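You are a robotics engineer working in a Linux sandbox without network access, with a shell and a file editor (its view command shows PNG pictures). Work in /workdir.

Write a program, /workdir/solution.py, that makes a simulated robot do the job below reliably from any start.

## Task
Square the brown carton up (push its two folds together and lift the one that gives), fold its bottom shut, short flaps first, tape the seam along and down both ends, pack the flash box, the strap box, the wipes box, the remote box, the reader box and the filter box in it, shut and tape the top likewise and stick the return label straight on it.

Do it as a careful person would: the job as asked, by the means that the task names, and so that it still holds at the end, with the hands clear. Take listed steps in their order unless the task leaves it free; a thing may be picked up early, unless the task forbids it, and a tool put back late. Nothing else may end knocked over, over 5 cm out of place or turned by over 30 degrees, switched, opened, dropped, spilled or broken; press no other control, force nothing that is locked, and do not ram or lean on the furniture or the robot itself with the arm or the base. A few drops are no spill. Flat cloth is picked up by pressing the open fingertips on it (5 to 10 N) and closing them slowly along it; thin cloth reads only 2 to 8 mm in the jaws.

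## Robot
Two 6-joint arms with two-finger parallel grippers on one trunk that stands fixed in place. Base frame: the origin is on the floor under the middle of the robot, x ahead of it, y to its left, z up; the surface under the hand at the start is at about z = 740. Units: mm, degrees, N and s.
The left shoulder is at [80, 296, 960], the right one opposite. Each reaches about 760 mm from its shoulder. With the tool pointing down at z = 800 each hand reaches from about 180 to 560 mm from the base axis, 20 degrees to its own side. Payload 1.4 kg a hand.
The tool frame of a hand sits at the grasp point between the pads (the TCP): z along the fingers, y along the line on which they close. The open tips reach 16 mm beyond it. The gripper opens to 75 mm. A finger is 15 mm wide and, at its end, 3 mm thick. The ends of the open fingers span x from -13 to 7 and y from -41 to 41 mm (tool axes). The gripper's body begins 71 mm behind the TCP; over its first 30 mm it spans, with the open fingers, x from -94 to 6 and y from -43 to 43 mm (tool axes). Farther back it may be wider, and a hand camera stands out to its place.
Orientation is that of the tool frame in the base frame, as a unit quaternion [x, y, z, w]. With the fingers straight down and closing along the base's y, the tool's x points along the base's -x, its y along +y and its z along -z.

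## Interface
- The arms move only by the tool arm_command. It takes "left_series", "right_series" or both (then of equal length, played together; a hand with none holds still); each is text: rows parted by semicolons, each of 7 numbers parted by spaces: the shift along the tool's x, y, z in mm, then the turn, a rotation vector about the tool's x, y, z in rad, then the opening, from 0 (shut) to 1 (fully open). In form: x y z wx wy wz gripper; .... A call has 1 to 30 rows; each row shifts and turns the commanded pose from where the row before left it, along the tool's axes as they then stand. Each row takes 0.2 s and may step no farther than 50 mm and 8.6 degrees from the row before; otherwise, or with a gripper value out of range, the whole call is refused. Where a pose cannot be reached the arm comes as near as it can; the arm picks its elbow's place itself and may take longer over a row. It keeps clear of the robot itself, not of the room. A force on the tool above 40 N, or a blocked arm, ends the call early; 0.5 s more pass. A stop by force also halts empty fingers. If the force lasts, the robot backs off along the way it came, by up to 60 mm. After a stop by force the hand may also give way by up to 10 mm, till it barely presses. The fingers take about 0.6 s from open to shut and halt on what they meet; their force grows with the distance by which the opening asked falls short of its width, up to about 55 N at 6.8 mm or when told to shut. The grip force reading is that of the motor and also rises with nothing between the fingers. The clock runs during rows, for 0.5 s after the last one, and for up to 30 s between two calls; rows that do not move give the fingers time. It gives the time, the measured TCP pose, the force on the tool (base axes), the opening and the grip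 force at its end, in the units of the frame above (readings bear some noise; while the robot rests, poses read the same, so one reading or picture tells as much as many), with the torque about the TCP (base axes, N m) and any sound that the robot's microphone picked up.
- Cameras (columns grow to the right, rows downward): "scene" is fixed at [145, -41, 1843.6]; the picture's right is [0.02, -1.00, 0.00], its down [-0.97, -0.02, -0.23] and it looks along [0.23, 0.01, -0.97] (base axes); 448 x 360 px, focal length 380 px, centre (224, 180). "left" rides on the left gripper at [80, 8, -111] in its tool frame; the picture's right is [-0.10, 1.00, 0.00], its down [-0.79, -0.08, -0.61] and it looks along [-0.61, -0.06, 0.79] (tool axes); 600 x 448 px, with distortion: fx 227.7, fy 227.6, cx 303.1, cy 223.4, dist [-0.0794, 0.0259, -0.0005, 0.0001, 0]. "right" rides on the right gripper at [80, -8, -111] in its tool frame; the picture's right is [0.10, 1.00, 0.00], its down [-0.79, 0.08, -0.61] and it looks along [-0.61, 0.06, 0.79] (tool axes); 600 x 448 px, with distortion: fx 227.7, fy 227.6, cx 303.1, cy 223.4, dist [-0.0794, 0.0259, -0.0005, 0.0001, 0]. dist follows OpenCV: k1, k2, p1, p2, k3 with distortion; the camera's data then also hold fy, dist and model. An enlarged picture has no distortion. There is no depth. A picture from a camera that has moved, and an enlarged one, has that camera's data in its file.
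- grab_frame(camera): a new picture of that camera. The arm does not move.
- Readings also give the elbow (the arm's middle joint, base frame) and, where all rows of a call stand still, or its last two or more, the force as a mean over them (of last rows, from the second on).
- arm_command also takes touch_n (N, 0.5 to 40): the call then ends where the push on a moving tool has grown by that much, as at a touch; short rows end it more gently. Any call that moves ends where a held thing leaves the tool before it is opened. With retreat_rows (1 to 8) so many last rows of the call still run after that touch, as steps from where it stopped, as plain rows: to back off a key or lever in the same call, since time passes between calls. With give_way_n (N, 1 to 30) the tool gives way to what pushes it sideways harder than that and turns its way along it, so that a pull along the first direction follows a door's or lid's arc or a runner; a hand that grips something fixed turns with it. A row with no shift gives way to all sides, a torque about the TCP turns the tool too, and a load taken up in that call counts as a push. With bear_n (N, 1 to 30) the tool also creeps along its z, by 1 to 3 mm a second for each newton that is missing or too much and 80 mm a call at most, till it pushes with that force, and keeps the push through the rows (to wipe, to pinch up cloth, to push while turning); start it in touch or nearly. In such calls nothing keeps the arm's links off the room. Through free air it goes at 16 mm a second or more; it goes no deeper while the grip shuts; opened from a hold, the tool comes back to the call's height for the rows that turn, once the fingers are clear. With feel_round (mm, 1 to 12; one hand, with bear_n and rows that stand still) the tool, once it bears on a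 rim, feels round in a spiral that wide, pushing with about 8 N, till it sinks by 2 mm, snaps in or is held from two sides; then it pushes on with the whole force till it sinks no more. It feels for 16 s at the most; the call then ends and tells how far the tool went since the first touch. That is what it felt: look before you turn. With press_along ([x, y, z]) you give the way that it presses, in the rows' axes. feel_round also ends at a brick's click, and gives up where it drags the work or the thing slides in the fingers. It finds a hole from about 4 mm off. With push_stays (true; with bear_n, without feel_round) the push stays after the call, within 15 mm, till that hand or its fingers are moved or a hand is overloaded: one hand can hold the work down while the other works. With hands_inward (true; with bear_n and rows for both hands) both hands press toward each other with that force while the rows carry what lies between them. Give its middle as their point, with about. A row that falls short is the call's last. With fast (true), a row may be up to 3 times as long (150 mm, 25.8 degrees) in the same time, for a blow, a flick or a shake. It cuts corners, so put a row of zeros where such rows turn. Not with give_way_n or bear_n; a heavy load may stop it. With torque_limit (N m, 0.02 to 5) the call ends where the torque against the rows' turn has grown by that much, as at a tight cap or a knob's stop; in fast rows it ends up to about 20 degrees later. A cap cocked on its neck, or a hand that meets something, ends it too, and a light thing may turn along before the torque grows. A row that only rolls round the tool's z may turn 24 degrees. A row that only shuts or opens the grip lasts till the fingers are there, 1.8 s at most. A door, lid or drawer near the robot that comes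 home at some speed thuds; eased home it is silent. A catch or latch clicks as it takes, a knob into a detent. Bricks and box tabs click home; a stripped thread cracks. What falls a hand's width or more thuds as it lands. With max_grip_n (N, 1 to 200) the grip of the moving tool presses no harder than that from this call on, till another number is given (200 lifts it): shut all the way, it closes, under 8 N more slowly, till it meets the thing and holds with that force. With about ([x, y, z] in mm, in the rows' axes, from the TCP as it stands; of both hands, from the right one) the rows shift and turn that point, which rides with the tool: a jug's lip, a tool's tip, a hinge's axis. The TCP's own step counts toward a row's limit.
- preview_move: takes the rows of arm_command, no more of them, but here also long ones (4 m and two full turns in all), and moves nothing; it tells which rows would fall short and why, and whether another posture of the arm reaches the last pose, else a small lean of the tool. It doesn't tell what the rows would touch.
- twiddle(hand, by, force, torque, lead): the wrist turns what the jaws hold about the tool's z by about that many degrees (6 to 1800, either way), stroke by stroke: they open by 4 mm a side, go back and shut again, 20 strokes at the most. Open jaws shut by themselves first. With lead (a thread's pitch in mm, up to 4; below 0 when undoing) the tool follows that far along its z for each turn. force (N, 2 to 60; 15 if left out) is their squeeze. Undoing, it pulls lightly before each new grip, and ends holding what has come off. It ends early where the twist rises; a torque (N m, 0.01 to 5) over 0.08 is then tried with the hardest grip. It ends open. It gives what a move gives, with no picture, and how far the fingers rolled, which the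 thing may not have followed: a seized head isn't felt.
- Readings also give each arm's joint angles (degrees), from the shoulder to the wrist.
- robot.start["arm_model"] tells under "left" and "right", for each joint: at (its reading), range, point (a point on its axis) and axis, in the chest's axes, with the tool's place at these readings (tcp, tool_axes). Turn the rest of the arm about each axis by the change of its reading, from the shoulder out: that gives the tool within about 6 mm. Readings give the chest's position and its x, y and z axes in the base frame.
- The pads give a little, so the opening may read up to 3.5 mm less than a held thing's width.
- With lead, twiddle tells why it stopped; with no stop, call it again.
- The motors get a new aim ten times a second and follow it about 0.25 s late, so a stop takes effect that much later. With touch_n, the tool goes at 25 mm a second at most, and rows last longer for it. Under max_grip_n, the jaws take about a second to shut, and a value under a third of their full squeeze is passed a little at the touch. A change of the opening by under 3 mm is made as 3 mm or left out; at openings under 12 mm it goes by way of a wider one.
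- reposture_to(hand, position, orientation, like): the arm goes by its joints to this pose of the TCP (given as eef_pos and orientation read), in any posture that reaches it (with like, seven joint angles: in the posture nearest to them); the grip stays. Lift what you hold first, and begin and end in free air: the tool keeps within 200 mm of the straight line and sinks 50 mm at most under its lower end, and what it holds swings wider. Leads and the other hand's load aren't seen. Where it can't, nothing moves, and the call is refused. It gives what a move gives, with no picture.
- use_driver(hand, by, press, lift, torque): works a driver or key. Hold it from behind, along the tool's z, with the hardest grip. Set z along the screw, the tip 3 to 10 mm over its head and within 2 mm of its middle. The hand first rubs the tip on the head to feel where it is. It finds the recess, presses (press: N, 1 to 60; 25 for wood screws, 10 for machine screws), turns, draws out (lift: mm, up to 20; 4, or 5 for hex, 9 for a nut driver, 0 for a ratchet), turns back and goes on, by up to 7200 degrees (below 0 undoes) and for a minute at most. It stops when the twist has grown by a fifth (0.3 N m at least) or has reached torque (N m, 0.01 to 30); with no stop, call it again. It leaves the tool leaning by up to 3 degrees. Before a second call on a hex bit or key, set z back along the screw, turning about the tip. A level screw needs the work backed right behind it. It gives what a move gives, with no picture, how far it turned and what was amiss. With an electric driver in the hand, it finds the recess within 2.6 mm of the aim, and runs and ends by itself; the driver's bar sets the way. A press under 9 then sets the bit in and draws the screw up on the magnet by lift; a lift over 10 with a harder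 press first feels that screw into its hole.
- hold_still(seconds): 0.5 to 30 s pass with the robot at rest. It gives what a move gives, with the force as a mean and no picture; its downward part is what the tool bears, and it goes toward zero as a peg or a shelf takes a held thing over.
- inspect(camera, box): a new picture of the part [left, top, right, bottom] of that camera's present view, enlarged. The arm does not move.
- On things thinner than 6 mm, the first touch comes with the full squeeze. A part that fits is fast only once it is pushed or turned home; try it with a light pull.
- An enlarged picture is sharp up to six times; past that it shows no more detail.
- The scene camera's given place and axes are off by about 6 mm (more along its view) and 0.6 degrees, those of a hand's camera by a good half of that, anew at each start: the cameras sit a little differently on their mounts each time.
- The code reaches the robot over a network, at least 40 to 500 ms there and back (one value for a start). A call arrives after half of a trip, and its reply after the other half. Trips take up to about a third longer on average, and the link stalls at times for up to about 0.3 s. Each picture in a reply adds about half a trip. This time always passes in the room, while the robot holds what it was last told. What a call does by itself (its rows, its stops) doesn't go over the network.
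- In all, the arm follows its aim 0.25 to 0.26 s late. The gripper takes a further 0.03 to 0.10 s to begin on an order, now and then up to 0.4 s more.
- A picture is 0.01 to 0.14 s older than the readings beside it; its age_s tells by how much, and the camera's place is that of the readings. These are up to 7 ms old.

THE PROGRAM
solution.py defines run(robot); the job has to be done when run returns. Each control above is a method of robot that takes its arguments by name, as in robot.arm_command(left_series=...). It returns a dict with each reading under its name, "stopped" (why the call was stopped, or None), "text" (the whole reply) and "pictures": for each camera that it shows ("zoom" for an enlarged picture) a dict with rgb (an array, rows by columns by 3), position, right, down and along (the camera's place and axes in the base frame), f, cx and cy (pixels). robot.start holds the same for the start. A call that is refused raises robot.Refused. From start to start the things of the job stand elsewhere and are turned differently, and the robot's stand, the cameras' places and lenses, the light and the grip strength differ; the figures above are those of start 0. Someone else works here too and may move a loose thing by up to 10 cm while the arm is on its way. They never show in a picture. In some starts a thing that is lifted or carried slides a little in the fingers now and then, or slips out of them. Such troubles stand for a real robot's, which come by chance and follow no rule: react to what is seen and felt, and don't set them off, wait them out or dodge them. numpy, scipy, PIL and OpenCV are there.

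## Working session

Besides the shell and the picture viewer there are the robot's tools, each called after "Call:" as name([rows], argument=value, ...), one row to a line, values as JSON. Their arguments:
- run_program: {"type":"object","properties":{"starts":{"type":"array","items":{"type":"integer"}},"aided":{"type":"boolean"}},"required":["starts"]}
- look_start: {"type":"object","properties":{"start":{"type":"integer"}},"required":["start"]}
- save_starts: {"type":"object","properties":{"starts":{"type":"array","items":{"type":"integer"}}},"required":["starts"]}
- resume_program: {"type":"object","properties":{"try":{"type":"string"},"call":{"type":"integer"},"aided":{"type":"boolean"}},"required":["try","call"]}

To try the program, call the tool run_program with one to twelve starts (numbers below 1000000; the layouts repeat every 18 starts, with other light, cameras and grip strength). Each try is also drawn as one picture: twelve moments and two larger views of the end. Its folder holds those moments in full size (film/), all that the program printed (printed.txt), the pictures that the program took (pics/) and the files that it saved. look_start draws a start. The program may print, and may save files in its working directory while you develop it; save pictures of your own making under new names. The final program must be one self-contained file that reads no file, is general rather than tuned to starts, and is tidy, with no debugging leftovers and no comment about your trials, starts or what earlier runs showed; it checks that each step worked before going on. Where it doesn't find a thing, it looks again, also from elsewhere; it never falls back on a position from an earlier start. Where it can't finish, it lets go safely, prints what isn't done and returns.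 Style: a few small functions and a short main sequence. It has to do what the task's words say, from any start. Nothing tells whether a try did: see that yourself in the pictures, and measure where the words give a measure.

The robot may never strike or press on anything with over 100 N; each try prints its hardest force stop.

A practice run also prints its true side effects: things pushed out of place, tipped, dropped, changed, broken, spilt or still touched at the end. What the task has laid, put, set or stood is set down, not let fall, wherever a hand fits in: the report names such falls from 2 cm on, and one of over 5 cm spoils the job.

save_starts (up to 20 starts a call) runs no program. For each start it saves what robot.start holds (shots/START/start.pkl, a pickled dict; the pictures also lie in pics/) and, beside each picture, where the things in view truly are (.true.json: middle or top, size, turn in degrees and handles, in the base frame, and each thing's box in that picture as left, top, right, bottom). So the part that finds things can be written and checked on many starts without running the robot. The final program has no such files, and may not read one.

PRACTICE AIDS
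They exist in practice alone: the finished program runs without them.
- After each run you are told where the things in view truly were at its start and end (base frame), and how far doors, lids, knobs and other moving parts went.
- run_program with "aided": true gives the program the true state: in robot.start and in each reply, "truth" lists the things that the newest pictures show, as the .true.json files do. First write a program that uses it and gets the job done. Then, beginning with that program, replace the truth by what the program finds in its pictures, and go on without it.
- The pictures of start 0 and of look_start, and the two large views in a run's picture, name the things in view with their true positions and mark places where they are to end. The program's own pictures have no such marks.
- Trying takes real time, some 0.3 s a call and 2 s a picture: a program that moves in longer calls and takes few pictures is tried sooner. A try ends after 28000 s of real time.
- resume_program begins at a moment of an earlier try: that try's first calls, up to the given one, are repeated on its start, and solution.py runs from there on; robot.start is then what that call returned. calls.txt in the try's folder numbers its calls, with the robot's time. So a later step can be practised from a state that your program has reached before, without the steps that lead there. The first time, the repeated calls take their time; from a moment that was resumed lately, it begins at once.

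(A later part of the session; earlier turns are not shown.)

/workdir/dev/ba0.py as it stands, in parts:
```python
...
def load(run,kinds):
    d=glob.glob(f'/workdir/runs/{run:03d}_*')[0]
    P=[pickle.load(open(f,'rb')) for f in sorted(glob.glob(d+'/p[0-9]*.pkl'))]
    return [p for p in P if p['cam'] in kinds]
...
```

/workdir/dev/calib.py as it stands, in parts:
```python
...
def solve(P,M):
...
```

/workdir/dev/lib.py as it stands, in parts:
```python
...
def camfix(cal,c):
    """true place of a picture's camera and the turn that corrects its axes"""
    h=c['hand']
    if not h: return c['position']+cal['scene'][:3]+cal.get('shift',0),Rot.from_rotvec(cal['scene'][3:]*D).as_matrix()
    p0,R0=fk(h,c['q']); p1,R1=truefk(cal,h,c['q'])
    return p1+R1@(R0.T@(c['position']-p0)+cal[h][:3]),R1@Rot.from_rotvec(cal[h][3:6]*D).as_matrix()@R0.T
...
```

```bash
cd /workdir/dev; cat > chk.py <<'E'
from calib import *
np.set_printoptions(precision=2)
def points(cal,P,M):
    I,J,A,B=M; T=[camfix(cal,c) for c in P]; c=np.array([t[0] for t in T]); R=np.array([t[1] for t in T])
    a=np.einsum('nij,nj->ni',R[I],A);b=np.einsum('nij,nj->ni',R[J],B); n=np.cross(a,b); nn=np.linalg.norm(n,axis=1); d=c[J]-c[I]
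    ta=np.sum(np.cross(d,b)*n,1)/nn**2; ok=(nn>.25)&(abs(np.sum(d*n,1)/nn)<1.5)
    return (c[I]+a*ta[:,None])[ok]
if __name__=='__main__':
  for f in sorted(glob.glob('/workdir/runs/*/cal.pk')):
    P,M=pickle.load(open(f,'rb')); cal,r,C=solve(P,M); pts=points(cal,P,M); o=[]
    for n,t in sorted(P[-1]['truth'].items()):
        if n.endswith('box') or 'return' in n:
            k=np.linalg.norm(pts[:,:2]-t['centre'][:2],axis=1)<22
            if k.any(): o.append(np.median(pts[k,2])-t['foot_top_z'][1])
    print(f[14:26],r.round(2),len(M[0]),'dz',np.array(o)); print('   ',cal['scene'],'\n   ',cal['left'],'\n   ',cal['right'],np.bincount(np.r_[M[0],M[1]]))
E
python3 chk.py; grep -h -e CLIP -e stop -e UNRE ../runs/01[2-5]*/log.txt | head
```

```text
012_start0/c 0.41 5429 dz [ -8.81  -9.58  -7.86  -9.3   -9.24 -10.07]
    [ 1.97  0.68  3.34 -0.43  0.88 -0.94] 
    [-6.21  1.03  7.08 -0.14 -0.14  0.02  0.33  0.34  0.31 -1.54  0.29 -3.21] 
    [ 3.55 -2.21 -1.82  0.17 -0.11 -0.02  0.32  1.22 -1.02  0.04  0.84 -4.48] [136 183  19  98 672 211 533 542 615 515 481 738 243 519 577 550 528 426 540 435 617 609 540 531]
012_start1/c 0.43 5501 dz [ 1.36 -0.83 -0.15  0.73 -1.55  0.96]
    [ 6.27 -4.31  1.9   0.1   0.22 -0.09] 
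    [ 0.47 -2.22  2.54 -0.26 -0.06 -0.01 -0.58 -0.01  0.27 -0.2  -1.44  4.09] 
    [-0.19 -0.28 -1.11 -0.42 -0.34 -0.01 -0.64 -0.   -0.05 -0.04 -1.61 -1.22] [124 110  33 413 531  62 457 584 529 512 567 754 181 564 564 559 480 526 601 343 721 634 681 472]
012_start11/ 0.55 4369 dz [-5.41 -9.1  -8.07 -8.55]
    [12.45 -4.66 -3.54 -0.17 -0.75 -2.63] 
    [-2.87 -0.47  3.48 -0.34 -0.05  0.    2.43 -0.12  0.21 -5.47 -1.08  0.3 ] 
    [ 2.96 -1.37 -3.42  0.05 -0.29 -0.01 -3.31  0.78 -0.32  2.37 -0.61 -2.21] [152   0 114  96 342  52 441 506 486 484 404 531 151 562 532 428 421 370 504 250 679 504 285 444]
012_start2/c 0.47 4146 dz [-6.89 -7.98 -6.5  -8.44  0.7 ]
    [ 7.23 -3.78 -5.65 -0.25  1.01  0.28] 
    [-4.76 -1.65 -1.45 -0.3  -0.1   0.09 -1.01  0.64  0.01 -1.39 -0.64 -2.23] 
    [ 1.49  1.29 -4.   -0.11 -0.14 -0.08 -0.29  0.53  0.12 -2.88 -2.78 -2.23] [ 94  58  12  71 312 201 368 434 477 508 433 616 147 516 442 377 411 244 442 358 554 531 404 282]
```

```bash
cd /workdir; ls; ls dev tools runs; cat dev/kin.py; cat dev/lib.py
```

```text
dev
pics
runs
shots
solution.py
start0
tools
dev:
M7.pkl
M7b.pkl
X7.pkl
__pycache__
ba0.py
ba1.py
ba2.py
ba3.py
cal3.pkl
calib.py
chk.py
exp.py
kin.py
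lib.py
look.py
pick_poses.py

runs:
002_start3
003_start3
004_start0
005_start16
006_start3
007_start3
008_start3
009_start3
010_start3
011_start3
012_start0
012_start1
012_start11
012_start2

tools:
l
mont.py
pm.py
import numpy as np
from scipy.spatial.transform import Rotation as Rot
D=np.pi/180
def unit(v):
    v=np.asarray(v,float); return v/np.linalg.norm(v)
def rot(axis,deg):
    return Rot.from_rotvec(unit(axis)*deg*D).as_matrix()
X,Y,Z=np.eye(3)
DOWN=np.diag([-1.,1,-1])
LO=np.array([-148,-88,2,-88,2,-118.]);HI=np.array([173,118,175,88,178,118.])
def base(side): return np.array([60.,300. if side=='left' else -300.,960.])
def fk(side,q,links=False):
    s=1 if side=='left' else -1
    az=-s*q[0]*D
    r=np.array([np.cos(az),np.sin(az),0]); t=np.array([-np.sin(az),np.cos(az),0])
    d=lambda a: r*np.sin(a*D)+Z*np.cos(a*D)
    sh=base(side)+20*r
    el=sh+264*d(q[1])
    a=q[1]+q[2]
    wr=el+245*d(a)+60*d(a-90)
    a+=q[3]
    w=wr+73.9*d(a)
    n=d(a-90)
    R=np.column_stack([-n,t,d(a)])
    R=rot(n*s,q[4]-90)@R
    R=R@rot(Z,-s*q[5])
    p=w+R@np.array([43.9,0,166.4])
    if links: return [sh,el,wr,w,w+R[:,2]*95,p]
    return p,R
def ik(side,p,R):
    """joint angles (deg), unclipped; None when out of reach"""
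    s=1 if side=='left' else -1
    w=p-R@np.array([43.9,0,166.4])-base(side)
    az=np.arctan2(w[1],w[0])
    r=np.array([np.cos(az),np.sin(az),0]); t=np.array([-np.sin(az),np.cos(az),0])
    z=R[:,2]
    a=np.arctan2(z@r,z[2])/D
    if a<-60: a+=360
    d=lambda a: r*np.sin(a*D)+Z*np.cos(a*D)
    q5=90+s*np.arcsin(np.clip(z@t,-1,1))/D
    n=d(a-90)
    R0=rot(n*s,q5-90)@np.column_stack([-n,t,d(a)])
    M=R0.T@R
    q6=-s*np.arctan2(M[1,0],M[0,0])/D
    v=w-73.9*d(a)-20*r
    u,h=v@r,v[2]; L=np.hypot(u,h); F=np.hypot(245,60)
    c=(L*L-264**2-F*F)/(2*264*F)
    if abs(c)>1: return None
    e=np.arccos(c)
    q2=(np.arctan2(u,h)-np.arctan2(F*np.sin(e),264+F*np.cos(e)))/D
    q3=e/D+np.arctan2(60,245)/D
    return np.array([-s*az/D,q2,q3,a-q2-q3,q5,q6])
def margin(side,p,R):
    q=ik(side,p,R)
    if q is None: return -99
    return min((q-LO).min(),(HI-q).min(),q[2]-20)
def six(q7): return np.array([q7[i] for i in (0,1,3,4,5,6)])
import numpy as np, pickle, os, sys, re, glob, copy
from kin import *
np.set_printoptions(precision=1,suppress=True,linewidth=200)
def V(*a): return np.array(a,float)
def frame(z,y=None,x=None):
    z=unit(z)
    if y is not None:
        x=unit(np.cross(y,z))
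    else:
        x=unit(np.asarray(x,float)-z*(z@np.asarray(x,float)))
    return np.column_stack([x,np.cross(z,x),z])
def rv(R): return Rot.from_matrix(R).as_rotvec()
class Bot:
    def __init__(s,robot,cal=None):
        s.cal=cal or dict(scene=np.zeros(6),left=np.zeros(12),right=np.zeros(12)); s.raw={}
        s.r=robot; s.last=dict(robot.start); s.cmd={}; s.grip={}; s.pics=[]; s.logf=open('log.txt','w'); s.truth={}
        s.n=0; s.load={'left':[],'right':[]}; s.push={'left':None,'right':None}; s.mem={}; s.stf=open('state.pk','wb')
        if s.last.get('t',0)>0 and s.restore(): return
        if 'left_eef_pos' not in s.last: s.call('hold_still',seconds=0.5)
        for h in('left','right'):
            s.sync(h); w=s.last[h+'_gripper_width']
            s.grip[h]=0. if s.last[h+'_grip_force']>8 else w/75.
    KEEP='cal raw cmd grip load push mem n truth'.split()
    def snap(s):
        pickle.dump(((s.last['t'],s.last['left_eef_pos'],s.last['right_eef_pos']),{k:getattr(s,k) for k in s.KEEP}),s.stf); s.stf.flush()
    def restore(s):
        key=(s.last['t'],s.last['left_eef_pos'],s.last['right_eef_pos'])
        for f in sorted(glob.glob('/workdir/runs/*/state.pk'),reverse=True):
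            got=None
            with open(f,'rb') as fh:
                try:
                    while 1:
                        k,st=pickle.load(fh)
                        if k==key: got=st
                except EOFError: pass
            if got: s.__dict__.update(got); s.log('resumed from',f,s.n); return True
        s.log('NO STATE FOUND')
    def hold(s,t=.5,tag='hold',hs=()):
        s.call('hold_still',seconds=t); s.report(tag,hs)
    def anchor(s,h):
        p,R=s.toraw(h,*s.cmd[h]); q=list(s.last[h+'_joint angles'])
        s.call('reposture_to',hand=h,position=[float(v) for v in p],orientation=[float(v) for v in Rot.from_matrix(R).as_quat()],like=q); s.raw[h]=(p,R); s.report('anchor',[h])
    def log(s,*a):
        print(*a,file=s.logf,flush=True)
    def call(s,name,**k):
        r=getattr(s.r,name)(**k); s.n+=1
        if 't' in r: s.last=r
        if 'truth' in r:
            for t in r['truth']: s.truth[t['name']]=t
        return r
    def read(s,h): return np.array(s.last[h+'_eef_pos']),Rot.from_quat(s.last[h+'_orientation']).as_matrix()
    def pose(s,h):
        p,R=s.read(h); p0,R0=fk(h,s.q(h)); p1,R1=truefk(s.cal,h,s.q(h))
        return p+p1-p0,R1@R0.T@R
    def sync(s,h): s.cmd[h]=s.pose(h); s.raw[h]=s.read(h)
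    def toraw(s,h,p,R,push=None):
        q=ik(h,p-s.cal.get('shift',0),R)
        if q is None:
            raise RuntimeError(f'OUT OF REACH {h} {p}')
        tq=sum((torques(h,q,at,-Z*w) for w,at in s.load[h]),np.zeros(6))
        if push is not None: tq-=torques(h,q,push[1],push[0])
        q=q-s.cal[h][6:]-sag(h,q)-tq/KP/D
        if (q<LO+1).any() or (q>HI-1).any(): s.log('CLIPPED',h,q)
        return fk(h,np.clip(q,LO+1,HI-1))
    def q(s,h): return six(s.last[h+'_joint angles'])
    def F(s,h): return np.array(s.last[h+'_wrist_force'])
    def width(s,h): return s.last[h+'_gripper_width']
    def report(s,tag,hs):
        s.snap()
        for h in hs:
            p,R=s.pose(h)
            extra={k:v for k,v in s.last.items() if not k.startswith(('left','right','chest')) and k not in('t','text','stopped','pictures','truth') and not k.startswith('stopped')}
            s.log(f"#{s.n} t={s.last['t']} {tag} {h[0]} p{p} e{p-s.cmd[h][0]} r{rv(R@s.cmd[h][1].T)/D} F{s.F(h)} w{s.width(h)} q{np.round(s.q(h)).astype(int)}",(s.last['stopped'] or '').replace('stopped in ','').split('; the commanded pose now lies on the row')[0].replace('the force on the tool changed by as much as was asked','TOUCH'),extra or '')
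    def play(s,paths,tag='',**opt):
        """paths: hand -> list of (p,R,g), one per row"""
        n=max(len(v) for v in paths.values())
        for i in range(0,n,30):
            k={}; seen={h:[(s.raw[h],s.cmd[h])] for h in paths}
            for h,path in paths.items():
                p0,R0=s.raw[h]; rows=[]
                for j in range(i,min(n,i+30)):
                    pt,Rt,g,*pu=path[min(j,len(path)-1)]; s.push[h]=pu[0] if pu else None; p,R=s.toraw(h,pt,Rt,s.push[h]); seen[h].append(((p,R),(pt,Rt)))
                    rows.append(' '.join('%.3f'%v for v in R0.T@(p-p0))+' '+' '.join('%.5f'%v for v in rv(R0.T@R))+' %.3f'%g)
                    p0,R0=p,R
                s.cmd[h]=(pt,Rt); s.raw[h]=(p0,R0); s.grip[h]=g; k[h+'_series']=';'.join(rows)
            r=s.call('arm_command',**k,**opt)
            if r['stopped']:
                m=re.search(r'in row (\d+)',r['stopped'])
                for h in paths:
                    if m and "row's line" in r['stopped']:
                        n1=int(m[1]); (a,ta),(c,tc)=seen[h][n1-1:n1+1]; d=c[0]-a[0]; u=(s.read(h)[0]-a[0])@d/max(d@d,1e-6)
                        s.raw[h]=(a[0]+u*d,c[1]); s.cmd[h]=(ta[0]+u*(tc[0]-ta[0]),tc[1])
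                    else: s.sync(h)
            s.report(tag,paths)
            if r['stopped']: return r['stopped']
    def line(s,h,way,step=30,turn=7):
        p0,R0=s.cmd[h]; g0=s.grip[h]; out=[]; u0=s.push[h]
        for w in way:
            p,R,g,u=(list(w)+[None]*3)[:4]
            p=p0 if p is None else np.asarray(p,float); R=R0 if R is None else R; g=g0 if g is None else g
            r=rv(R0.T@R); F0=u0[0] if u0 else V(0,0,0); F1=u[0] if u else V(0,0,0); at=(u or u0 or (0,TIP))[1]
            n=int(max(1,np.ceil(np.linalg.norm(p-p0)/step),np.ceil(np.linalg.norm(r)/D/turn+np.linalg.norm(F1-F0)/3)))
            out+=[(p0+(p-p0)*k/n,R0@Rot.from_rotvec(r*k/n).as_matrix(),g,(F0+(F1-F0)*k/n,at)) for k in range(1,n+1)]
            p0,R0,g0,u0=p,R,g,u
        return out
    def go(s,h,*way,step=30,turn=7,tag='',**opt): return s.play({h:s.line(h,way,step,turn)},tag,**opt)
    def move(s,h,p=None,R=None,g=None,step=30,turn=7,tag='',**opt):
        return s.play({h:s.line(h,[(p,R,g)],step,turn)},tag,**opt)
    def by(s,h,d,**k): return s.move(h,s.cmd[h][0]+np.asarray(d,float),**k)
    def both(s,l,r,step=30,turn=7,tag='',**opt):
        """l and r: equally many way points, reached together"""
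        out={'left':[],'right':[]}; keep=copy.deepcopy((s.cmd,s.grip,s.push))
        for pair in zip(l,r):
            segs={h:s.line(h,[w],step,turn) for h,w in zip(out,pair)}; n=max(len(v) for v in segs.values())
            for h,w in zip(out,pair):
                f=len(segs[h])/n*1.0001
                seg=segs[h] if len(segs[h])==n else s.even(h,segs[h][-1],n)
                out[h]+=seg; s.cmd[h]=seg[-1][:2]; s.grip[h]=seg[-1][2]; s.push[h]=seg[-1][3]
        s.cmd,s.grip,s.push=keep
        return s.play(out,tag,**opt)
    def even(s,h,w,n):
        p0,R0=s.cmd[h]; p,R,g,(F1,at)=w; r=rv(R0.T@R); F0=s.push[h][0] if s.push[h] else V(0,0,0)
        return [(p0+(p-p0)*k/n,R0@Rot.from_rotvec(r*k/n).as_matrix(),g,(F0+(F1-F0)*k/n,at)) for k in range(1,n+1)]
    def jline(s,h,p,R,g=None):
        q0=ik(h,*s.cmd[h]); q1=ik(h,np.asarray(p,float),R)
        if margin(h,np.asarray(p,float),R)<0: s.log('UNREACHABLE',h,p,q1)
        n=int(np.abs(q1-q0).max()/5)+2
        return s.line(h,[(*fk(h,q0+(q1-q0)*k/n),g) for k in range(1,n+1)],45,8)
    def jmove(s,h,p,R,g=None,tag='j'): return s.play({h:s.jline(h,p,R,g)},tag)
    def grab(s,cam):
        pic=s.call('grab_frame',camera=cam)['pictures'][cam]; return s.keep(cam,pic)
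    def zoom(s,cam,box):
        pic=s.call('inspect',camera=cam,box=[int(v) for v in box])['pictures']['zoom']; return s.keep(cam+'z',pic)
    def keep(s,cam,pic):
        h=None if cam.startswith('scene') else cam.rstrip('z')
        pic=dict(pic,cam=cam,hand=h,q=h and s.q(h),n=s.n,state={k:v for k,v in s.last.items() if k not in('pictures','text','truth')},truth=dict(s.truth),poses={a:s.pose(a) for a in s.cmd})
        out=dict(fixed(s.cal,pic),raw={k:pic[k] for k in('position','right','down','along')})
        pickle.dump(out,open(f'p{s.n:03d}_{cam}.pkl','wb')); return out
    def view(s,p,r=200):
        c=s.r.start['pictures']['scene'] if 'scene' in s.r.start.get('pictures',{}) else getattr(s,'scene',None)
        if c is None: c=s.scene=s.grab('scene')
        u,v=project(c,p); d=r*c['f']/np.linalg.norm(p-c['position'])
        return s.zoom('scene',[max(0,u-d*1.24),max(0,v-d),min(448,u+d*1.24),min(360,v+d)])
def project(c,P):
    d=np.asarray(P,float)-c['position']; z=d@c['along']; x=d@c['right']/z; y=d@c['down']/z
    if 'dist' in c:
        k1,k2,p1,p2,k3=c['dist']; r=x*x+y*y; f=1+k1*r+k2*r*r+k3*r**3
        x,y=x*f+2*p1*x*y+p2*(r+2*x*x),y*f+p1*(r+2*y*y)+2*p2*x*y
    return np.stack([c['cx']+c['f']*x,c['cy']+c.get('fy',c['f'])*y],-1)
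def ray(c,uv):
    uv=np.asarray(uv,float); x=(uv[...,0]-c['cx'])/c['f']; y=(uv[...,1]-c['cy'])/c.get('fy',c['f'])
    if 'dist' in c:
        k1,k2,p1,p2,k3=c['dist']; x0,y0=x,y
        for _ in range(12):
            r=x*x+y*y; f=1+k1*r+k2*r*r+k3*r**3
            x,y=(x0-2*p1*x*y-p2*(r+2*x*x))/f,(y0-p1*(r+2*y*y)-2*p2*x*y)/f
    return x[...,None]*c['right']+y[...,None]*c['down']+c['along']
def onz(c,uv,z):
    d=ray(c,uv); return c['position']+d*((z-c['position'][2])/d[...,2])[...,None]
def sag(h,q):
    """how far (deg) the joints give under the arm's own weight"""
    sh,el,wr,w,m,_=fk(h,q,True); s=1 if h=='left' else -1
    t=np.cross(Z,unit((sh-base(h)))); n=np.cross(t,unit(w-wr))*-1
    loads=[(1.4,(sh+el)/2),(1.,(el+wr)/2),(.45,(wr+w)/2),(.4,.6*w+.4*m),(.7,m)]
    tq=lambda at,axis,k: sum(np.cross(p-at,-Z*kg*9.81e-3)@axis for kg,p in loads[k:])
    return V(0,.035*tq(sh,t,0),0,.3*tq(wr,t,2),.3*tq(w,n*s,3),0)
def truefk(cal,h,q):
    p,R=fk(h,q+cal[h][6:]+sag(h,q)); return p+cal.get('shift',0),R
def camfix(cal,c):
    """true place of a picture's camera and the turn that corrects its axes"""
    h=c['hand']
    if not h: return c['position']+cal['scene'][:3]+cal.get('shift',0),Rot.from_rotvec(cal['scene'][3:]*D).as_matrix()
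    p0,R0=fk(h,c['q']); p1,R1=truefk(cal,h,c['q'])
    return p1+R1@(R0.T@(c['position']-p0)+cal[h][:3]),R1@Rot.from_rotvec(cal[h][3:6]*D).as_matrix()@R0.T
def fixed(cal,c):
    p,R=camfix(cal,c); return dict(c,position=p,right=R@c['right'],down=R@c['down'],along=R@c['along'])

def cal3():
    c=pickle.load(open('/workdir/dev/cal3.pkl','rb')); c['shift']=V(-1,0,6); return c

KP=V(80,80,80,10,10,10)
def torques(h,q,at,F):
    """joint torques (N m) of the force F (base axes) on the tool's point at"""
    p,R=fk(h,q); out=[]
    for e in np.eye(6):
        p1,R1=fk(h,q+e*.01); out.append((p1-p+(R1-R)@at)@F/(.01*D)/1000)
    return np.array(out)
TIP=V(-2,0,17)
def tip(p,R,g=None,F=None,at=TIP):
    """way point that puts the tool's point at on p, pushing with F"""
    return (np.asarray(p,float)-R@at,R,g)+(((np.asarray(F,float),at),) if F is not None else ())
def carton(b,cam='scene'):
    b.truth={k:v for k,v in b.truth.items() if 'carton' not in k}; b.grab(cam); T=b.truth
    c=T.get('brown carton',{})
    b.log('   CARTON',c.get('centre'),c.get('yaw'),c.get('tilt'),{''.join(w[0] for w in k.split()[2:]):v['now'] for k,v in sorted(T.items()) if 'now' in v},T.get('brown carton inside',{}).get('top'))
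```

```bash
cd /workdir; cat dev/calib.py; cat dev/exp.py; cat dev/look.py; cat dev/chk.py; cat tools/l; cat tools/pm.py; cat solution.py
```

```text
import cv2, scipy.sparse as sp
from lib import *
def rectify(c,o,ex,ey,w,h):
    G=o+np.arange(w)[None,:,None]*ex+np.arange(h)[:,None,None]*ey
    uv=project(c,G).astype('float32'); z=(G-c['position'])@c['along']
    H,W=c['rgb'].shape[:2]
    ok=(z>30)&(uv[...,0]>3)&(uv[...,0]<W-4)&(uv[...,1]>3)&(uv[...,1]<H-4)
    uv[~ok]=-9
    return cv2.remap(c['rgb'],uv[...,0],uv[...,1],cv2.INTER_LINEAR),ok,uv
def features(c,hand):
    sift=cv2.SIFT_create(nfeatures=1200,contrastThreshold=0.02); out=[]
    for pl in [(V(900,720,760),V(0,-1,0),V(-1,0,0),1400,700),(V(850,550,1100),V(0,-1,0),unit(V(-.45,0,-.89)),900,450)]:
        im,ok,uv=rectify(c,*pl)
        if hand: ok&=uv[...,1]<.66*c['rgb'].shape[0]+2.2*np.maximum(abs(uv[...,0]-300)-135,0)
        if ok.sum()<5000: out.append(None); continue
        g=cv2.cvtColor(im,cv2.COLOR_RGB2GRAY); g=np.clip(g*(128/np.median(g[ok])),0,255).astype('uint8')
        k,d=sift.detectAndCompute(g,cv2.erode(ok.astype('uint8'),np.ones((9,9))))
        if len(k)<10: out.append(None); continue
        xy=np.array([a.pt for a in k]); r=pl[0]+xy[:,:1]*pl[1]+xy[:,1:]*pl[2]-c['position']
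        out.append((r/np.linalg.norm(r,axis=1)[:,None],d,xy))
    return out
def matches(P):
    F=[features(c,c['hand']) for c in P]; bf=cv2.BFMatcher(); I=[];J=[];A=[];B=[]
    for i in range(len(P)):
        for j in range(i):
            if not(P[i]['hand'] or P[j]['hand']): continue
            for a,b in zip(F[i],F[j]):
                if a is None or b is None: continue
                m=np.array([(x.queryIdx,x.trainIdx) for x,y in bf.knnMatch(a[1],b[1],k=2) if x.distance<.72*y.distance])
                if len(m)<9: continue
                H,inl=cv2.findHomography(a[2][m[:,0]],b[2][m[:,1]],cv2.RANSAC,5)
                if H is None or inl.sum()<9: continue
                m=m[inl.ravel()>0]; m=m[::len(m)//30+1]
                if np.median(np.linalg.norm(a[2][m[:,0]]-b[2][m[:,1]],axis=1))>300: continue
                I+=[i]*len(m);J+=[j]*len(m);A.append(a[0][m[:,0]]);B.append(b[0][m[:,1]])
    return np.array(I),np.array(J),np.vstack(A),np.vstack(B)
def solve(P,M):
    I,J,A,B=M; N=len(P); dot=lambda a,b:np.sum(a*b,1)
    def poses(th):
        cal=dict(scene=th[:6],left=th[6:18],right=th[18:30])
        T=[camfix(cal,c) for c in P]
        return np.array([t[0] for t in T]),np.array([t[1] for t in T])
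    sig=np.r_[[5,5,8,.6,.6,.6],([3,3,3,.35,.35,.35]+[.7,.7,1,2.5,2.5,2.5])*2]
    S=np.r_[sig,np.concatenate([[.6]*3+[.08]*3 if c['hand'] else [.01]*3+[.001]*3 for c in P])]**-2
    x=np.zeros(len(S))
    for fs in(60,40,20,12,8,5,3,2,1,1,1):
        c0,R0=poses(x[:30]); e=x[30:].reshape(N,6); c=c0+e[:,:3]; R=Rot.from_rotvec(e[:,3:]*D).as_matrix()@R0
        a=np.einsum('nij,nj->ni',R[I],A);b=np.einsum('nij,nj->ni',R[J],B); n=np.cross(a,b); d=c[J]-c[I]
        ga=np.cross(a,np.cross(b,d)); gb=np.cross(b,np.cross(d,a))
        s=np.sqrt(dot(ga,ga)+dot(gb,gb))[:,None]/1000; r=dot(d,n)/s[:,0]
        gd=n/s-r[:,None]*d/dot(d,d)[:,None]
        cols=np.hstack([I[:,None]*6+np.arange(6),J[:,None]*6+np.arange(6)])
        Jm=sp.csr_matrix((np.hstack([-gd,ga/s*D,gd,gb/s*D]).ravel(),(np.repeat(np.arange(len(I)),12),cols.ravel())),shape=(len(I),6*N))
        w=1/(1+(r/fs)**2)/fs**2/2; G=[]
        for step in np.eye(30)*1e-3:
            c1,R1=poses(x[:30]+step); G.append(np.hstack([c1-c0,Rot.from_matrix(R1@R0.transpose(0,2,1)).as_rotvec()/D]).ravel()*1e3)
        G=np.hstack([np.array(G).T,np.eye(6*N)]); H=G.T@(Jm.T@sp.diags(w)@Jm).toarray()@G+np.diag(S)
        x-=np.linalg.solve(H,G.T@(Jm.T@(w*r))+x*S)
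    return dict(scene=x[:6],left=x[6:18],right=x[18:30]),np.median(abs(r)),np.linalg.inv(H)[:30,:30]
VIEWS={'left':[[-14,1,140,-1,36,-54],[45,14,141,-62,136,-35],[42,20,117,-17,104,15],[39,9,144,-32,131,81],[-28,20,127,-4,41,82],[57,43,60,64,144,-80],[33,50,75,79,134,-73],[28,34,47,69,75,24],[-24,33,76,67,62,37]],
 'right':[[-10,22,132,-35,40,54],[19,20,122,-22,43,-24],[14,8,140,-21,52,-92],[52,43,123,-64,127,-85],[34,8,132,-17,143,34],[56,49,38,80,141,-78],[54,56,38,79,127,-34],[21,47,51,76,44,103],[-27,45,63,66,55,-5]]}
VIEWS['left']=[VIEWS['left'][i] for i in(0,4,3,2,1,5,6,7,8)]
PARK=V(-60,-10,110,70,90,0)
def calibrate(b):
    b.play({h:b.jline(h,*fk(h,PARK),0) for h in VIEWS})
    P=[b.view(V(x,y,770),190) for x in(420,720) for y in(380,20,-340)]
    for h in VIEWS:
        for q in VIEWS[h]:
            b.jmove(h,*fk(h,V(*q))); b.hold(.5); P.append(b.zoom(h,[70,0,530,343]))
        b.jmove(h,*fk(h,PARK))
    P=[dict(c,**c['raw']) for c in P]
    M=matches(P); cal,r,C=solve(P,M); pickle.dump((P,M),open('cal.pk','wb'))
    b.log('cal',cal,r,len(M[0]))
    return cal
from calib import *
def run(robot):
    b=Bot(robot); calibrate(b); b.grab('scene')
from calib import *
def pic(run,n):
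    return pickle.load(open(glob.glob(f'/workdir/runs/{run:03d}_*/p{n:03d}_*.pkl')[0],'rb'))
def plan(c,o,ex,ey,xr,yr,s=3,grid=20,gam=.7):
    """picture rectified on the plane through o; x to the right, y up"""
    w,h=int((xr[1]-xr[0])*s),int((yr[1]-yr[0])*s)
    im=rectify(c,o+ex*xr[0]+ey*yr[1],ex/s,-ey/s,w,h)[0]; im=(255*(im/255.)**gam).astype('uint8')
    for x in range(int(np.ceil(xr[0]/grid))*grid,xr[1],grid):
        for y in range(int(np.ceil(yr[0]/grid))*grid,yr[1],grid):
            cv2.drawMarker(im,(int((x-xr[0])*s),int((yr[1]-y)*s)),(0,255,255),0,5)
        cv2.putText(im,str(x),(int((x-xr[0])*s)-8,10),0,.33,(0,0,255))
    for y in range(int(np.ceil(yr[0]/grid))*grid,yr[1],grid): cv2.putText(im,str(y),(0,int((yr[1]-y)*s)+3),0,.33,(0,0,255))
    return im
def save(im,n='m'): cv2.imwrite(f'/workdir/pics/{n}.png',im[...,::-1])
from calib import *
np.set_printoptions(precision=2)
def points(cal,P,M):
    I,J,A,B=M; T=[camfix(cal,c) for c in P]; c=np.array([t[0] for t in T]); R=np.array([t[1] for t in T])
    a=np.einsum('nij,nj->ni',R[I],A);b=np.einsum('nij,nj->ni',R[J],B); n=np.cross(a,b); nn=np.linalg.norm(n,axis=1); d=c[J]-c[I]
    ta=np.sum(np.cross(d,b)*n,1)/nn**2; ok=(nn>.25)&(abs(np.sum(d*n,1)/nn)<1.5)
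    return (c[I]+a*ta[:,None])[ok]
if __name__=='__main__':
  for f in sorted(glob.glob('/workdir/runs/*/cal.pk')):
    P,M=pickle.load(open(f,'rb')); cal,r,C=solve(P,M); pts=points(cal,P,M); o=[]
    for n,t in sorted(P[-1]['truth'].items()):
        if n.endswith('box') or 'return' in n:
            k=np.linalg.norm(pts[:,:2]-t['centre'][:2],axis=1)<22
            if k.any(): o.append(np.median(pts[k,2])-t['foot_top_z'][1])
    print(f[14:26],r.round(2),len(M[0]),'dz',np.array(o)); print('   ',cal['scene'],'\n   ',cal['left'],'\n   ',cal['right'],np.bincount(np.r_[M[0],M[1]]))
#!/bin/bash
d=$(ls -d /workdir/runs/* | tail -1); echo $d; cat $d/log.txt | sed 's/  */ /g; s/\[ /[/g; s/ \]/]/g' | cut -c1-${W:-260} | tail -${1:-100}
#!/usr/bin/env python3
"""pm.py [-r run] [-c cols] [-s scale] [-k cam] [n ...]: montage of saved pictures of a run -> pics/m.png"""
import sys,glob,pickle,argparse,os
from PIL import Image, ImageDraw
a=argparse.ArgumentParser(); a.add_argument('-r');a.add_argument('-c',type=int,default=3);a.add_argument('-s',type=float,default=1);a.add_argument('-k');a.add_argument('-o',default='m');a.add_argument('-g',type=float,default=0.75);a.add_argument('n',nargs='*')
a=a.parse_args()
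d=sorted(glob.glob('/workdir/runs/*'))[-1] if not a.r else glob.glob(f'/workdir/runs/{int(a.r):03d}_*')[0]
fs=sorted(glob.glob(d+'/p[0-9]*.pkl'),key=lambda f:int(os.path.basename(f)[1:].split('_')[0]))
num=lambda f:int(os.path.basename(f)[1:].split('_')[0])
if a.k: fs=[f for f in fs if any(f.endswith('_'+k+'.pkl') for k in a.k.split(','))]
if a.n:
    def ok(n):
        for s in a.n:
            if '-' in s:
                lo,hi=s.split('-')
                if int(lo)<=n<=int(hi): return True
            elif int(s)==n: return True
    fs=[f for f in fs if ok(num(f))]
import numpy as np
ims=[Image.fromarray((255*(pickle.load(open(f,'rb'))['rgb']/255.)**a.g).astype('uint8')) for f in fs]
H=int(360*a.s)
ims=[i.resize((int(i.width*H/i.height),H),Image.LANCZOS) for i in ims]
W=max(i.width for i in ims)
m=Image.new('RGB',(W*min(a.c,len(ims)),H*((len(ims)+a.c-1)//a.c))); dr=ImageDraw.Draw(m)
for k,i in enumerate(ims):
    xy=((k%a.c)*W,(k//a.c)*H); m.paste(i,xy); dr.text((xy[0]+2,xy[1]+2),os.path.basename(fs[k])[1:-4],fill=(0,255,255))
m.save(f'/workdir/pics/{a.o}.png'); print(d,m.size,len(ims))
import sys; sys.path.insert(0,'/workdir/dev')
import exp
def run(robot): exp.run(robot)
```

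View /workdir/start0/pics/000_scene.png

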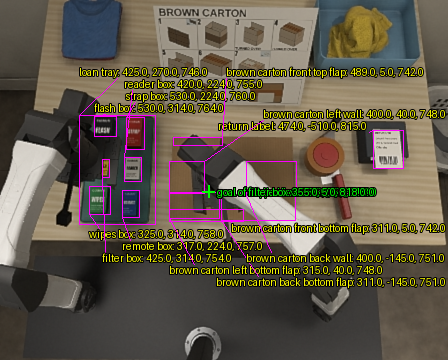

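```bash
cd /workdir; ls pics start0/pics shots/0 shots/0/pics runs/011_start3 runs/011_start3/film; python3 -c "
import json
for t in json.load(open('shots/0/pics/'+[f for f in __import__('os').listdir('shots/0/pics') if 'scene.true' in f][0])): print(t)
" | cut -c1-330; cat runs/011_start3/log.txt | cut -c1-220
```

```text
pics:
all0.png
all1.png
m.png
m2.png
s0.png

runs/011_start3:
calls.txt
film
film.png
log.txt
p003_left.pkl
p004_right.pkl
p006_scene.pkl
p007_right.pkl
p009_scene.pkl
p011_scene.pkl
p013_scene.pkl
p014_right.pkl
p016_scene.pkl
p018_scene.pkl
pics
printed.txt
solution.py
state.pk

runs/011_start3/film:
00_0s.png
01_6s.png
02_6s.png
03_9s.png
04_13s.png
05_16s.png
06_16s.png
07_18s.png
08_22s.png
09_27s.png
10_27s.png
11_27s.png

shots/0:
pics
start.pkl

shots/0/pics:
000_left.json
000_left.png
000_left.true.json
000_right.json
000_right.png
000_right.true.json
000_scene.json
000_scene.png
000_scene.true.json

start0/pics:
000_left.json
000_left.png
000_right.json
000_right.png
000_scene.json
000_scene.png
time_s
things
#1 t=3.8  l p[465.8 328.2 847.4] e[-1.5  2.9  2.2] r[ 0.2  0.2 -0. ] F[-1.1 -0.5  0. ] w0.0 q[ -7  27 102  32  81  -7]  
#1 t=3.8  r p[465.2 -74.3 839.4] e[-0.8 -0.1 -3.8] r[-0.5  0.6 -0.1] F[ 0.6 -0.2  0.5] w0.0 q[ 22  31 105  13  79  33]  
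#2 t=5.9  l p[469.6 329.2 769. ] e[2.3 3.8 9.8] r[ 0.2 -0.1  0.1] F[-2.   0.2  4.5] w0.0 q[ -7  37 107  17  81  -7]  
#2 t=5.9  r p[467.4 -73.6 758.3] e[1.4 0.5 2.1] r[-0.1 -0.2 -0.2] F[-0.4 -0.7  0.5] w0.0 q[ 22  42 109  -3  79  33]  
#5 t=8.6  l p[468.5 299.9 765.6] e[  1.2 -17.4   7.4] r[-3.2 -0.4 -1.8] F[-0.1  1.2  2.8] w0.0 q[ -4  37 108  15  78  -5]  
#5 t=8.6  r p[466.8 -52.8 764. ] e[ 0.8 10.4  7.8] r[ 2.3 -0.9  1.4] F[-1.6 -2.6  0.1] w0.0 q[ 24  42 108  -4  77  34]  
   CARTON [503.0, 215.0, 742.0] -89.0 0 {'bw': 178.0, 'fbf': 0.1, 'lbf': 0.0, 'lw': 2.0, 'rbf': -0.0, 'rw': 2.0} [458.0, 214.0, 819.0]
#8 t=12.3  l p[467.6 299.5 767.7] e[  0.3 -14.    7.9] r[-2.4 -0.6 -1.1] F[-0.5  0.6  0.6] w0.0 q[ -9  39 107  16  66  -6]  
#8 t=12.3  r p[463.7 -49.5 810. ] e[-2.3 11.7  2. ] r[2.2 0.1 1.6] F[ 1.8  0.6 -0.2] w0.0 q[ 23  36 109   0  73  36]  
   CARTON [501.0, 213.0, 742.0] -89.0 0 {'bbf': 0.1, 'fbf': 0.1, 'lbf': 0.3, 'ltf': 0.0, 'lw': 2.0, 'rbf': 0.1, 'rw': 2.0} [457.0, 213.0, 818.0]
#10 t=15.4  l p[467.2 267.9 764.1] e[-0.1 -2.8  4.6] r[-0.8  0.1 -0.3] F[0.  0.2 0.3] w0.0 q[-10  43 106  14  51  -1]  
#10 t=15.4  r p[465.  -45.4 865.7] e[-1.   4.6 -1.8] r[ 0.1 -0.3  0.9] F[ 0.2 -0.1 -0.3] w0.0 q[ 22  29 108   5  69  38]  
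   CARTON [502.0, 198.0, 742.0] -88.0 0 {'fbf': 0.1, 'ftf': 0.0, 'lbf': 0.2, 'ltf': 0.0, 'lw': 2.0, 'rbf': 0.1, 'rw': 2.0} [458.0, 197.0, 818.0]
#12 t=18.1  l p[468.1 223.4 762.2] e[ 0.8 -0.3  5.4] r[-0.4 -0.3 -0.3] F[ 0.3 -0.2  0.1] w0.0 q[ -9  48 108   3  38   8]  
#12 t=18.1  r p[465.5 -25.1 884.2] e[-0.5  1.8  1.6] r[ 0.3 -0.   0.4] F[ 0.5  0.1 -0.6] w0.0 q[ 23  28 108   2  65  44]  
   CARTON [505.0, 175.0, 742.0] -87.0 0 {'bbf': 0.1, 'fbf': 0.1, 'ftf': 0.0, 'lbf': 0.2, 'ltf': 0.0, 'lw': 2.0, 'rbf': 0.0} [461.0, 172.0, 818.0]
#15 t=21.6  r p[ 467.3 -126.6  879.9] e[ 1.3  0.4 -2.7] r[ 0.1  0.  -0. ] F[ 0.7  0.7 -0.8] w0.0 q[  8  24 114   6  56  32]  
   CARTON [505.0, 175.0, 742.0] -87.0 0 {'bbf': 0.1, 'fbf': 0.1, 'ftf': 0.0, 'lbf': 0.2, 'ltf': 0.0, 'lw': 2.0} [461.0, 172.0, 818.0]
   CARTON [505.0, 175.0, 742.0] -87.0 0 {'bbf': 0.1, 'fbf': 0.1, 'ftf': 0.0, 'lbf': 0.2, 'ltf': 0.0, 'lw': 2.0} [461.0, 172.0, 818.0]
```

```bash
cd /workdir; python3 -c "
import json,glob
seen={}
for f in glob.glob('shots/0/pics/*.true.json'):
    for t in json.load(open(f))['things']: seen[t['name']]=t
for k,t in sorted(seen.items()): print({a:b for a,b in t.items() if a!='box'})
" | cut -c1-420; ls runs/00[2-9]*/p0*.pkl | wc -l; ls runs/004_start0 runs/005_start16 runs/006_start3 runs/003_start3
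```

```text
{'name': 'brown carton', 'centre': [400.0, 5.0, 742.0], 'size': [220.0, 101.0, 4.0], 'yaw': -90.0, 'tilt': 0, 'foot_top_z': [740.0, 743.0]}
{'name': 'brown carton back bottom flap', 'centre': [311.0, -145.0, 751.0], 'handles': [[281.0, -180.0, 751.0]], 'moves': 'turns', 'axis': [0.0, -1.0, 0.0], 'pivot': [349.0, -145.0, 751.0], 'now': 0.0, 'shut_open': [90.0, 0.0]}
{'name': 'brown carton back wall', 'centre': [400.0, -145.0, 751.0], 'moves': 'turns', 'axis': [-1.0, 0.0, 0.0], 'pivot': [400.0, -255.0, 749.0], 'now': 178.0, 'shut_open': [90.0, 0.0]}
{'name': 'brown carton front bottom flap', 'centre': [311.0, 5.0, 742.0], 'handles': [[281.0, 41.0, 742.0]], 'moves': 'turns', 'axis': [0.0, 1.0, 0.0], 'pivot': [349.0, 5.0, 742.0], 'now': 0.0, 'shut_open': [90.0, 0.0]}
{'name': 'brown carton front top flap', 'centre': [489.0, 5.0, 742.0], 'handles': [[519.0, 5.0, 742.0]], 'moves': 'turns', 'axis': [0.0, -1.0, 0.0], 'pivot': [451.0, 5.0, 742.0], 'now': 0.0, 'shut_open': [90.0, 0.0]}
{'name': 'brown carton inside', 'top': [355.0, 5.0, 818.0], 'size': [208.0, 138.0], 'yaw': -90.0}
{'name': 'brown carton left bottom flap', 'centre': [315.0, 40.0, 748.0], 'handles': [[285.0, 16.0, 749.0]], 'moves': 'turns', 'axis': [0.0, -1.0, 0.03], 'pivot': [353.0, 40.0, 748.0], 'now': 0.0, 'shut_open': [90.0, 0.0]}
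{'name': 'brown carton left wall', 'centre': [400.0, 40.0, 748.0], 'moves': 'turns', 'axis': [-1.0, 0.0, 0.0], 'pivot': [400.0, -35.0, 749.0], 'now': 2.0, 'shut_open': [90.0, 0.0]}
{'name': 'filter box', 'centre': [425.0, 314.0, 754.0], 'size': [54.0, 54.0, 20.0], 'yaw': -90.0, 'tilt': 0, 'foot_top_z': [744.0, 764.0]}
{'name': 'flash box', 'centre': [530.0, 314.0, 764.0], 'size': [52.0, 88.0, 40.0], 'yaw': -90.0, 'tilt': 0, 'foot_top_z': [744.0, 784.0]}
{'name': 'loan tray', 'centre': [425.0, 270.0, 746.0], 'size': [200.0, 330.0, 12.0], 'yaw': -90.0, 'tilt': 0, 'foot_top_z': [740.0, 752.0]}
{'name': 'reader box', 'centre': [420.0, 224.0, 755.0], 'size': [42.0, 66.0, 22.0], 'yaw': -90.0, 'tilt': 0, 'foot_top_z': [744.0, 766.0]}
{'name': 'remote box', 'centre': [317.0, 224.0, 757.0], 'size': [40.0, 74.0, 26.0], 'yaw': -90.0, 'tilt': 0, 'foot_top_z': [744.0, 770.0]}
{'name': 'return label', 'centre': [474.0, -510.0, 815.0], 'size': [76.0, 114.0, 0.0], 'yaw': -90.0, 'tilt': 0, 'foot_top_z': [814.0, 816.0]}
{'name': 'strap box', 'centre': [530.0, 224.0, 760.0], 'size': [44.0, 90.0, 32.0], 'yaw': -90.0, 'tilt': 0, 'foot_top_z': [744.0, 776.0]}
{'name': 'wipes box', 'centre': [325.0, 314.0, 758.0], 'size': [48.0, 76.0, 28.0], 'yaw': -90.0, 'tilt': 0, 'foot_top_z': [744.0, 772.0]}
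75
runs/003_start3:
calls.txt
film
film.png
pics
printed.txt
solution.py

runs/004_start0:
calls.txt
film
film.png
pics
printed.txt
solution.py

runs/005_start16:
calls.txt
film
film.png
pics
printed.txt
solution.py

runs/006_start3:
calls.txt
film
film.png
log.txt
p002_right.pkl
p003_scene.pkl
p005_right.pkl
p007_right.pkl
p008_scenez.pkl
p009_scenez.pkl
p011_right.pkl
p012_scenez.pkl
p013_scenez.pkl
p016_left.pkl
p017_right.pkl
p018_scene.pkl
p019_scenez.pkl
p021_scenez.pkl
p022_left.pkl
p025_scenez.pkl
p026_left.pkl
p027_right.pkl
pics
printed.txt
solution.py
```

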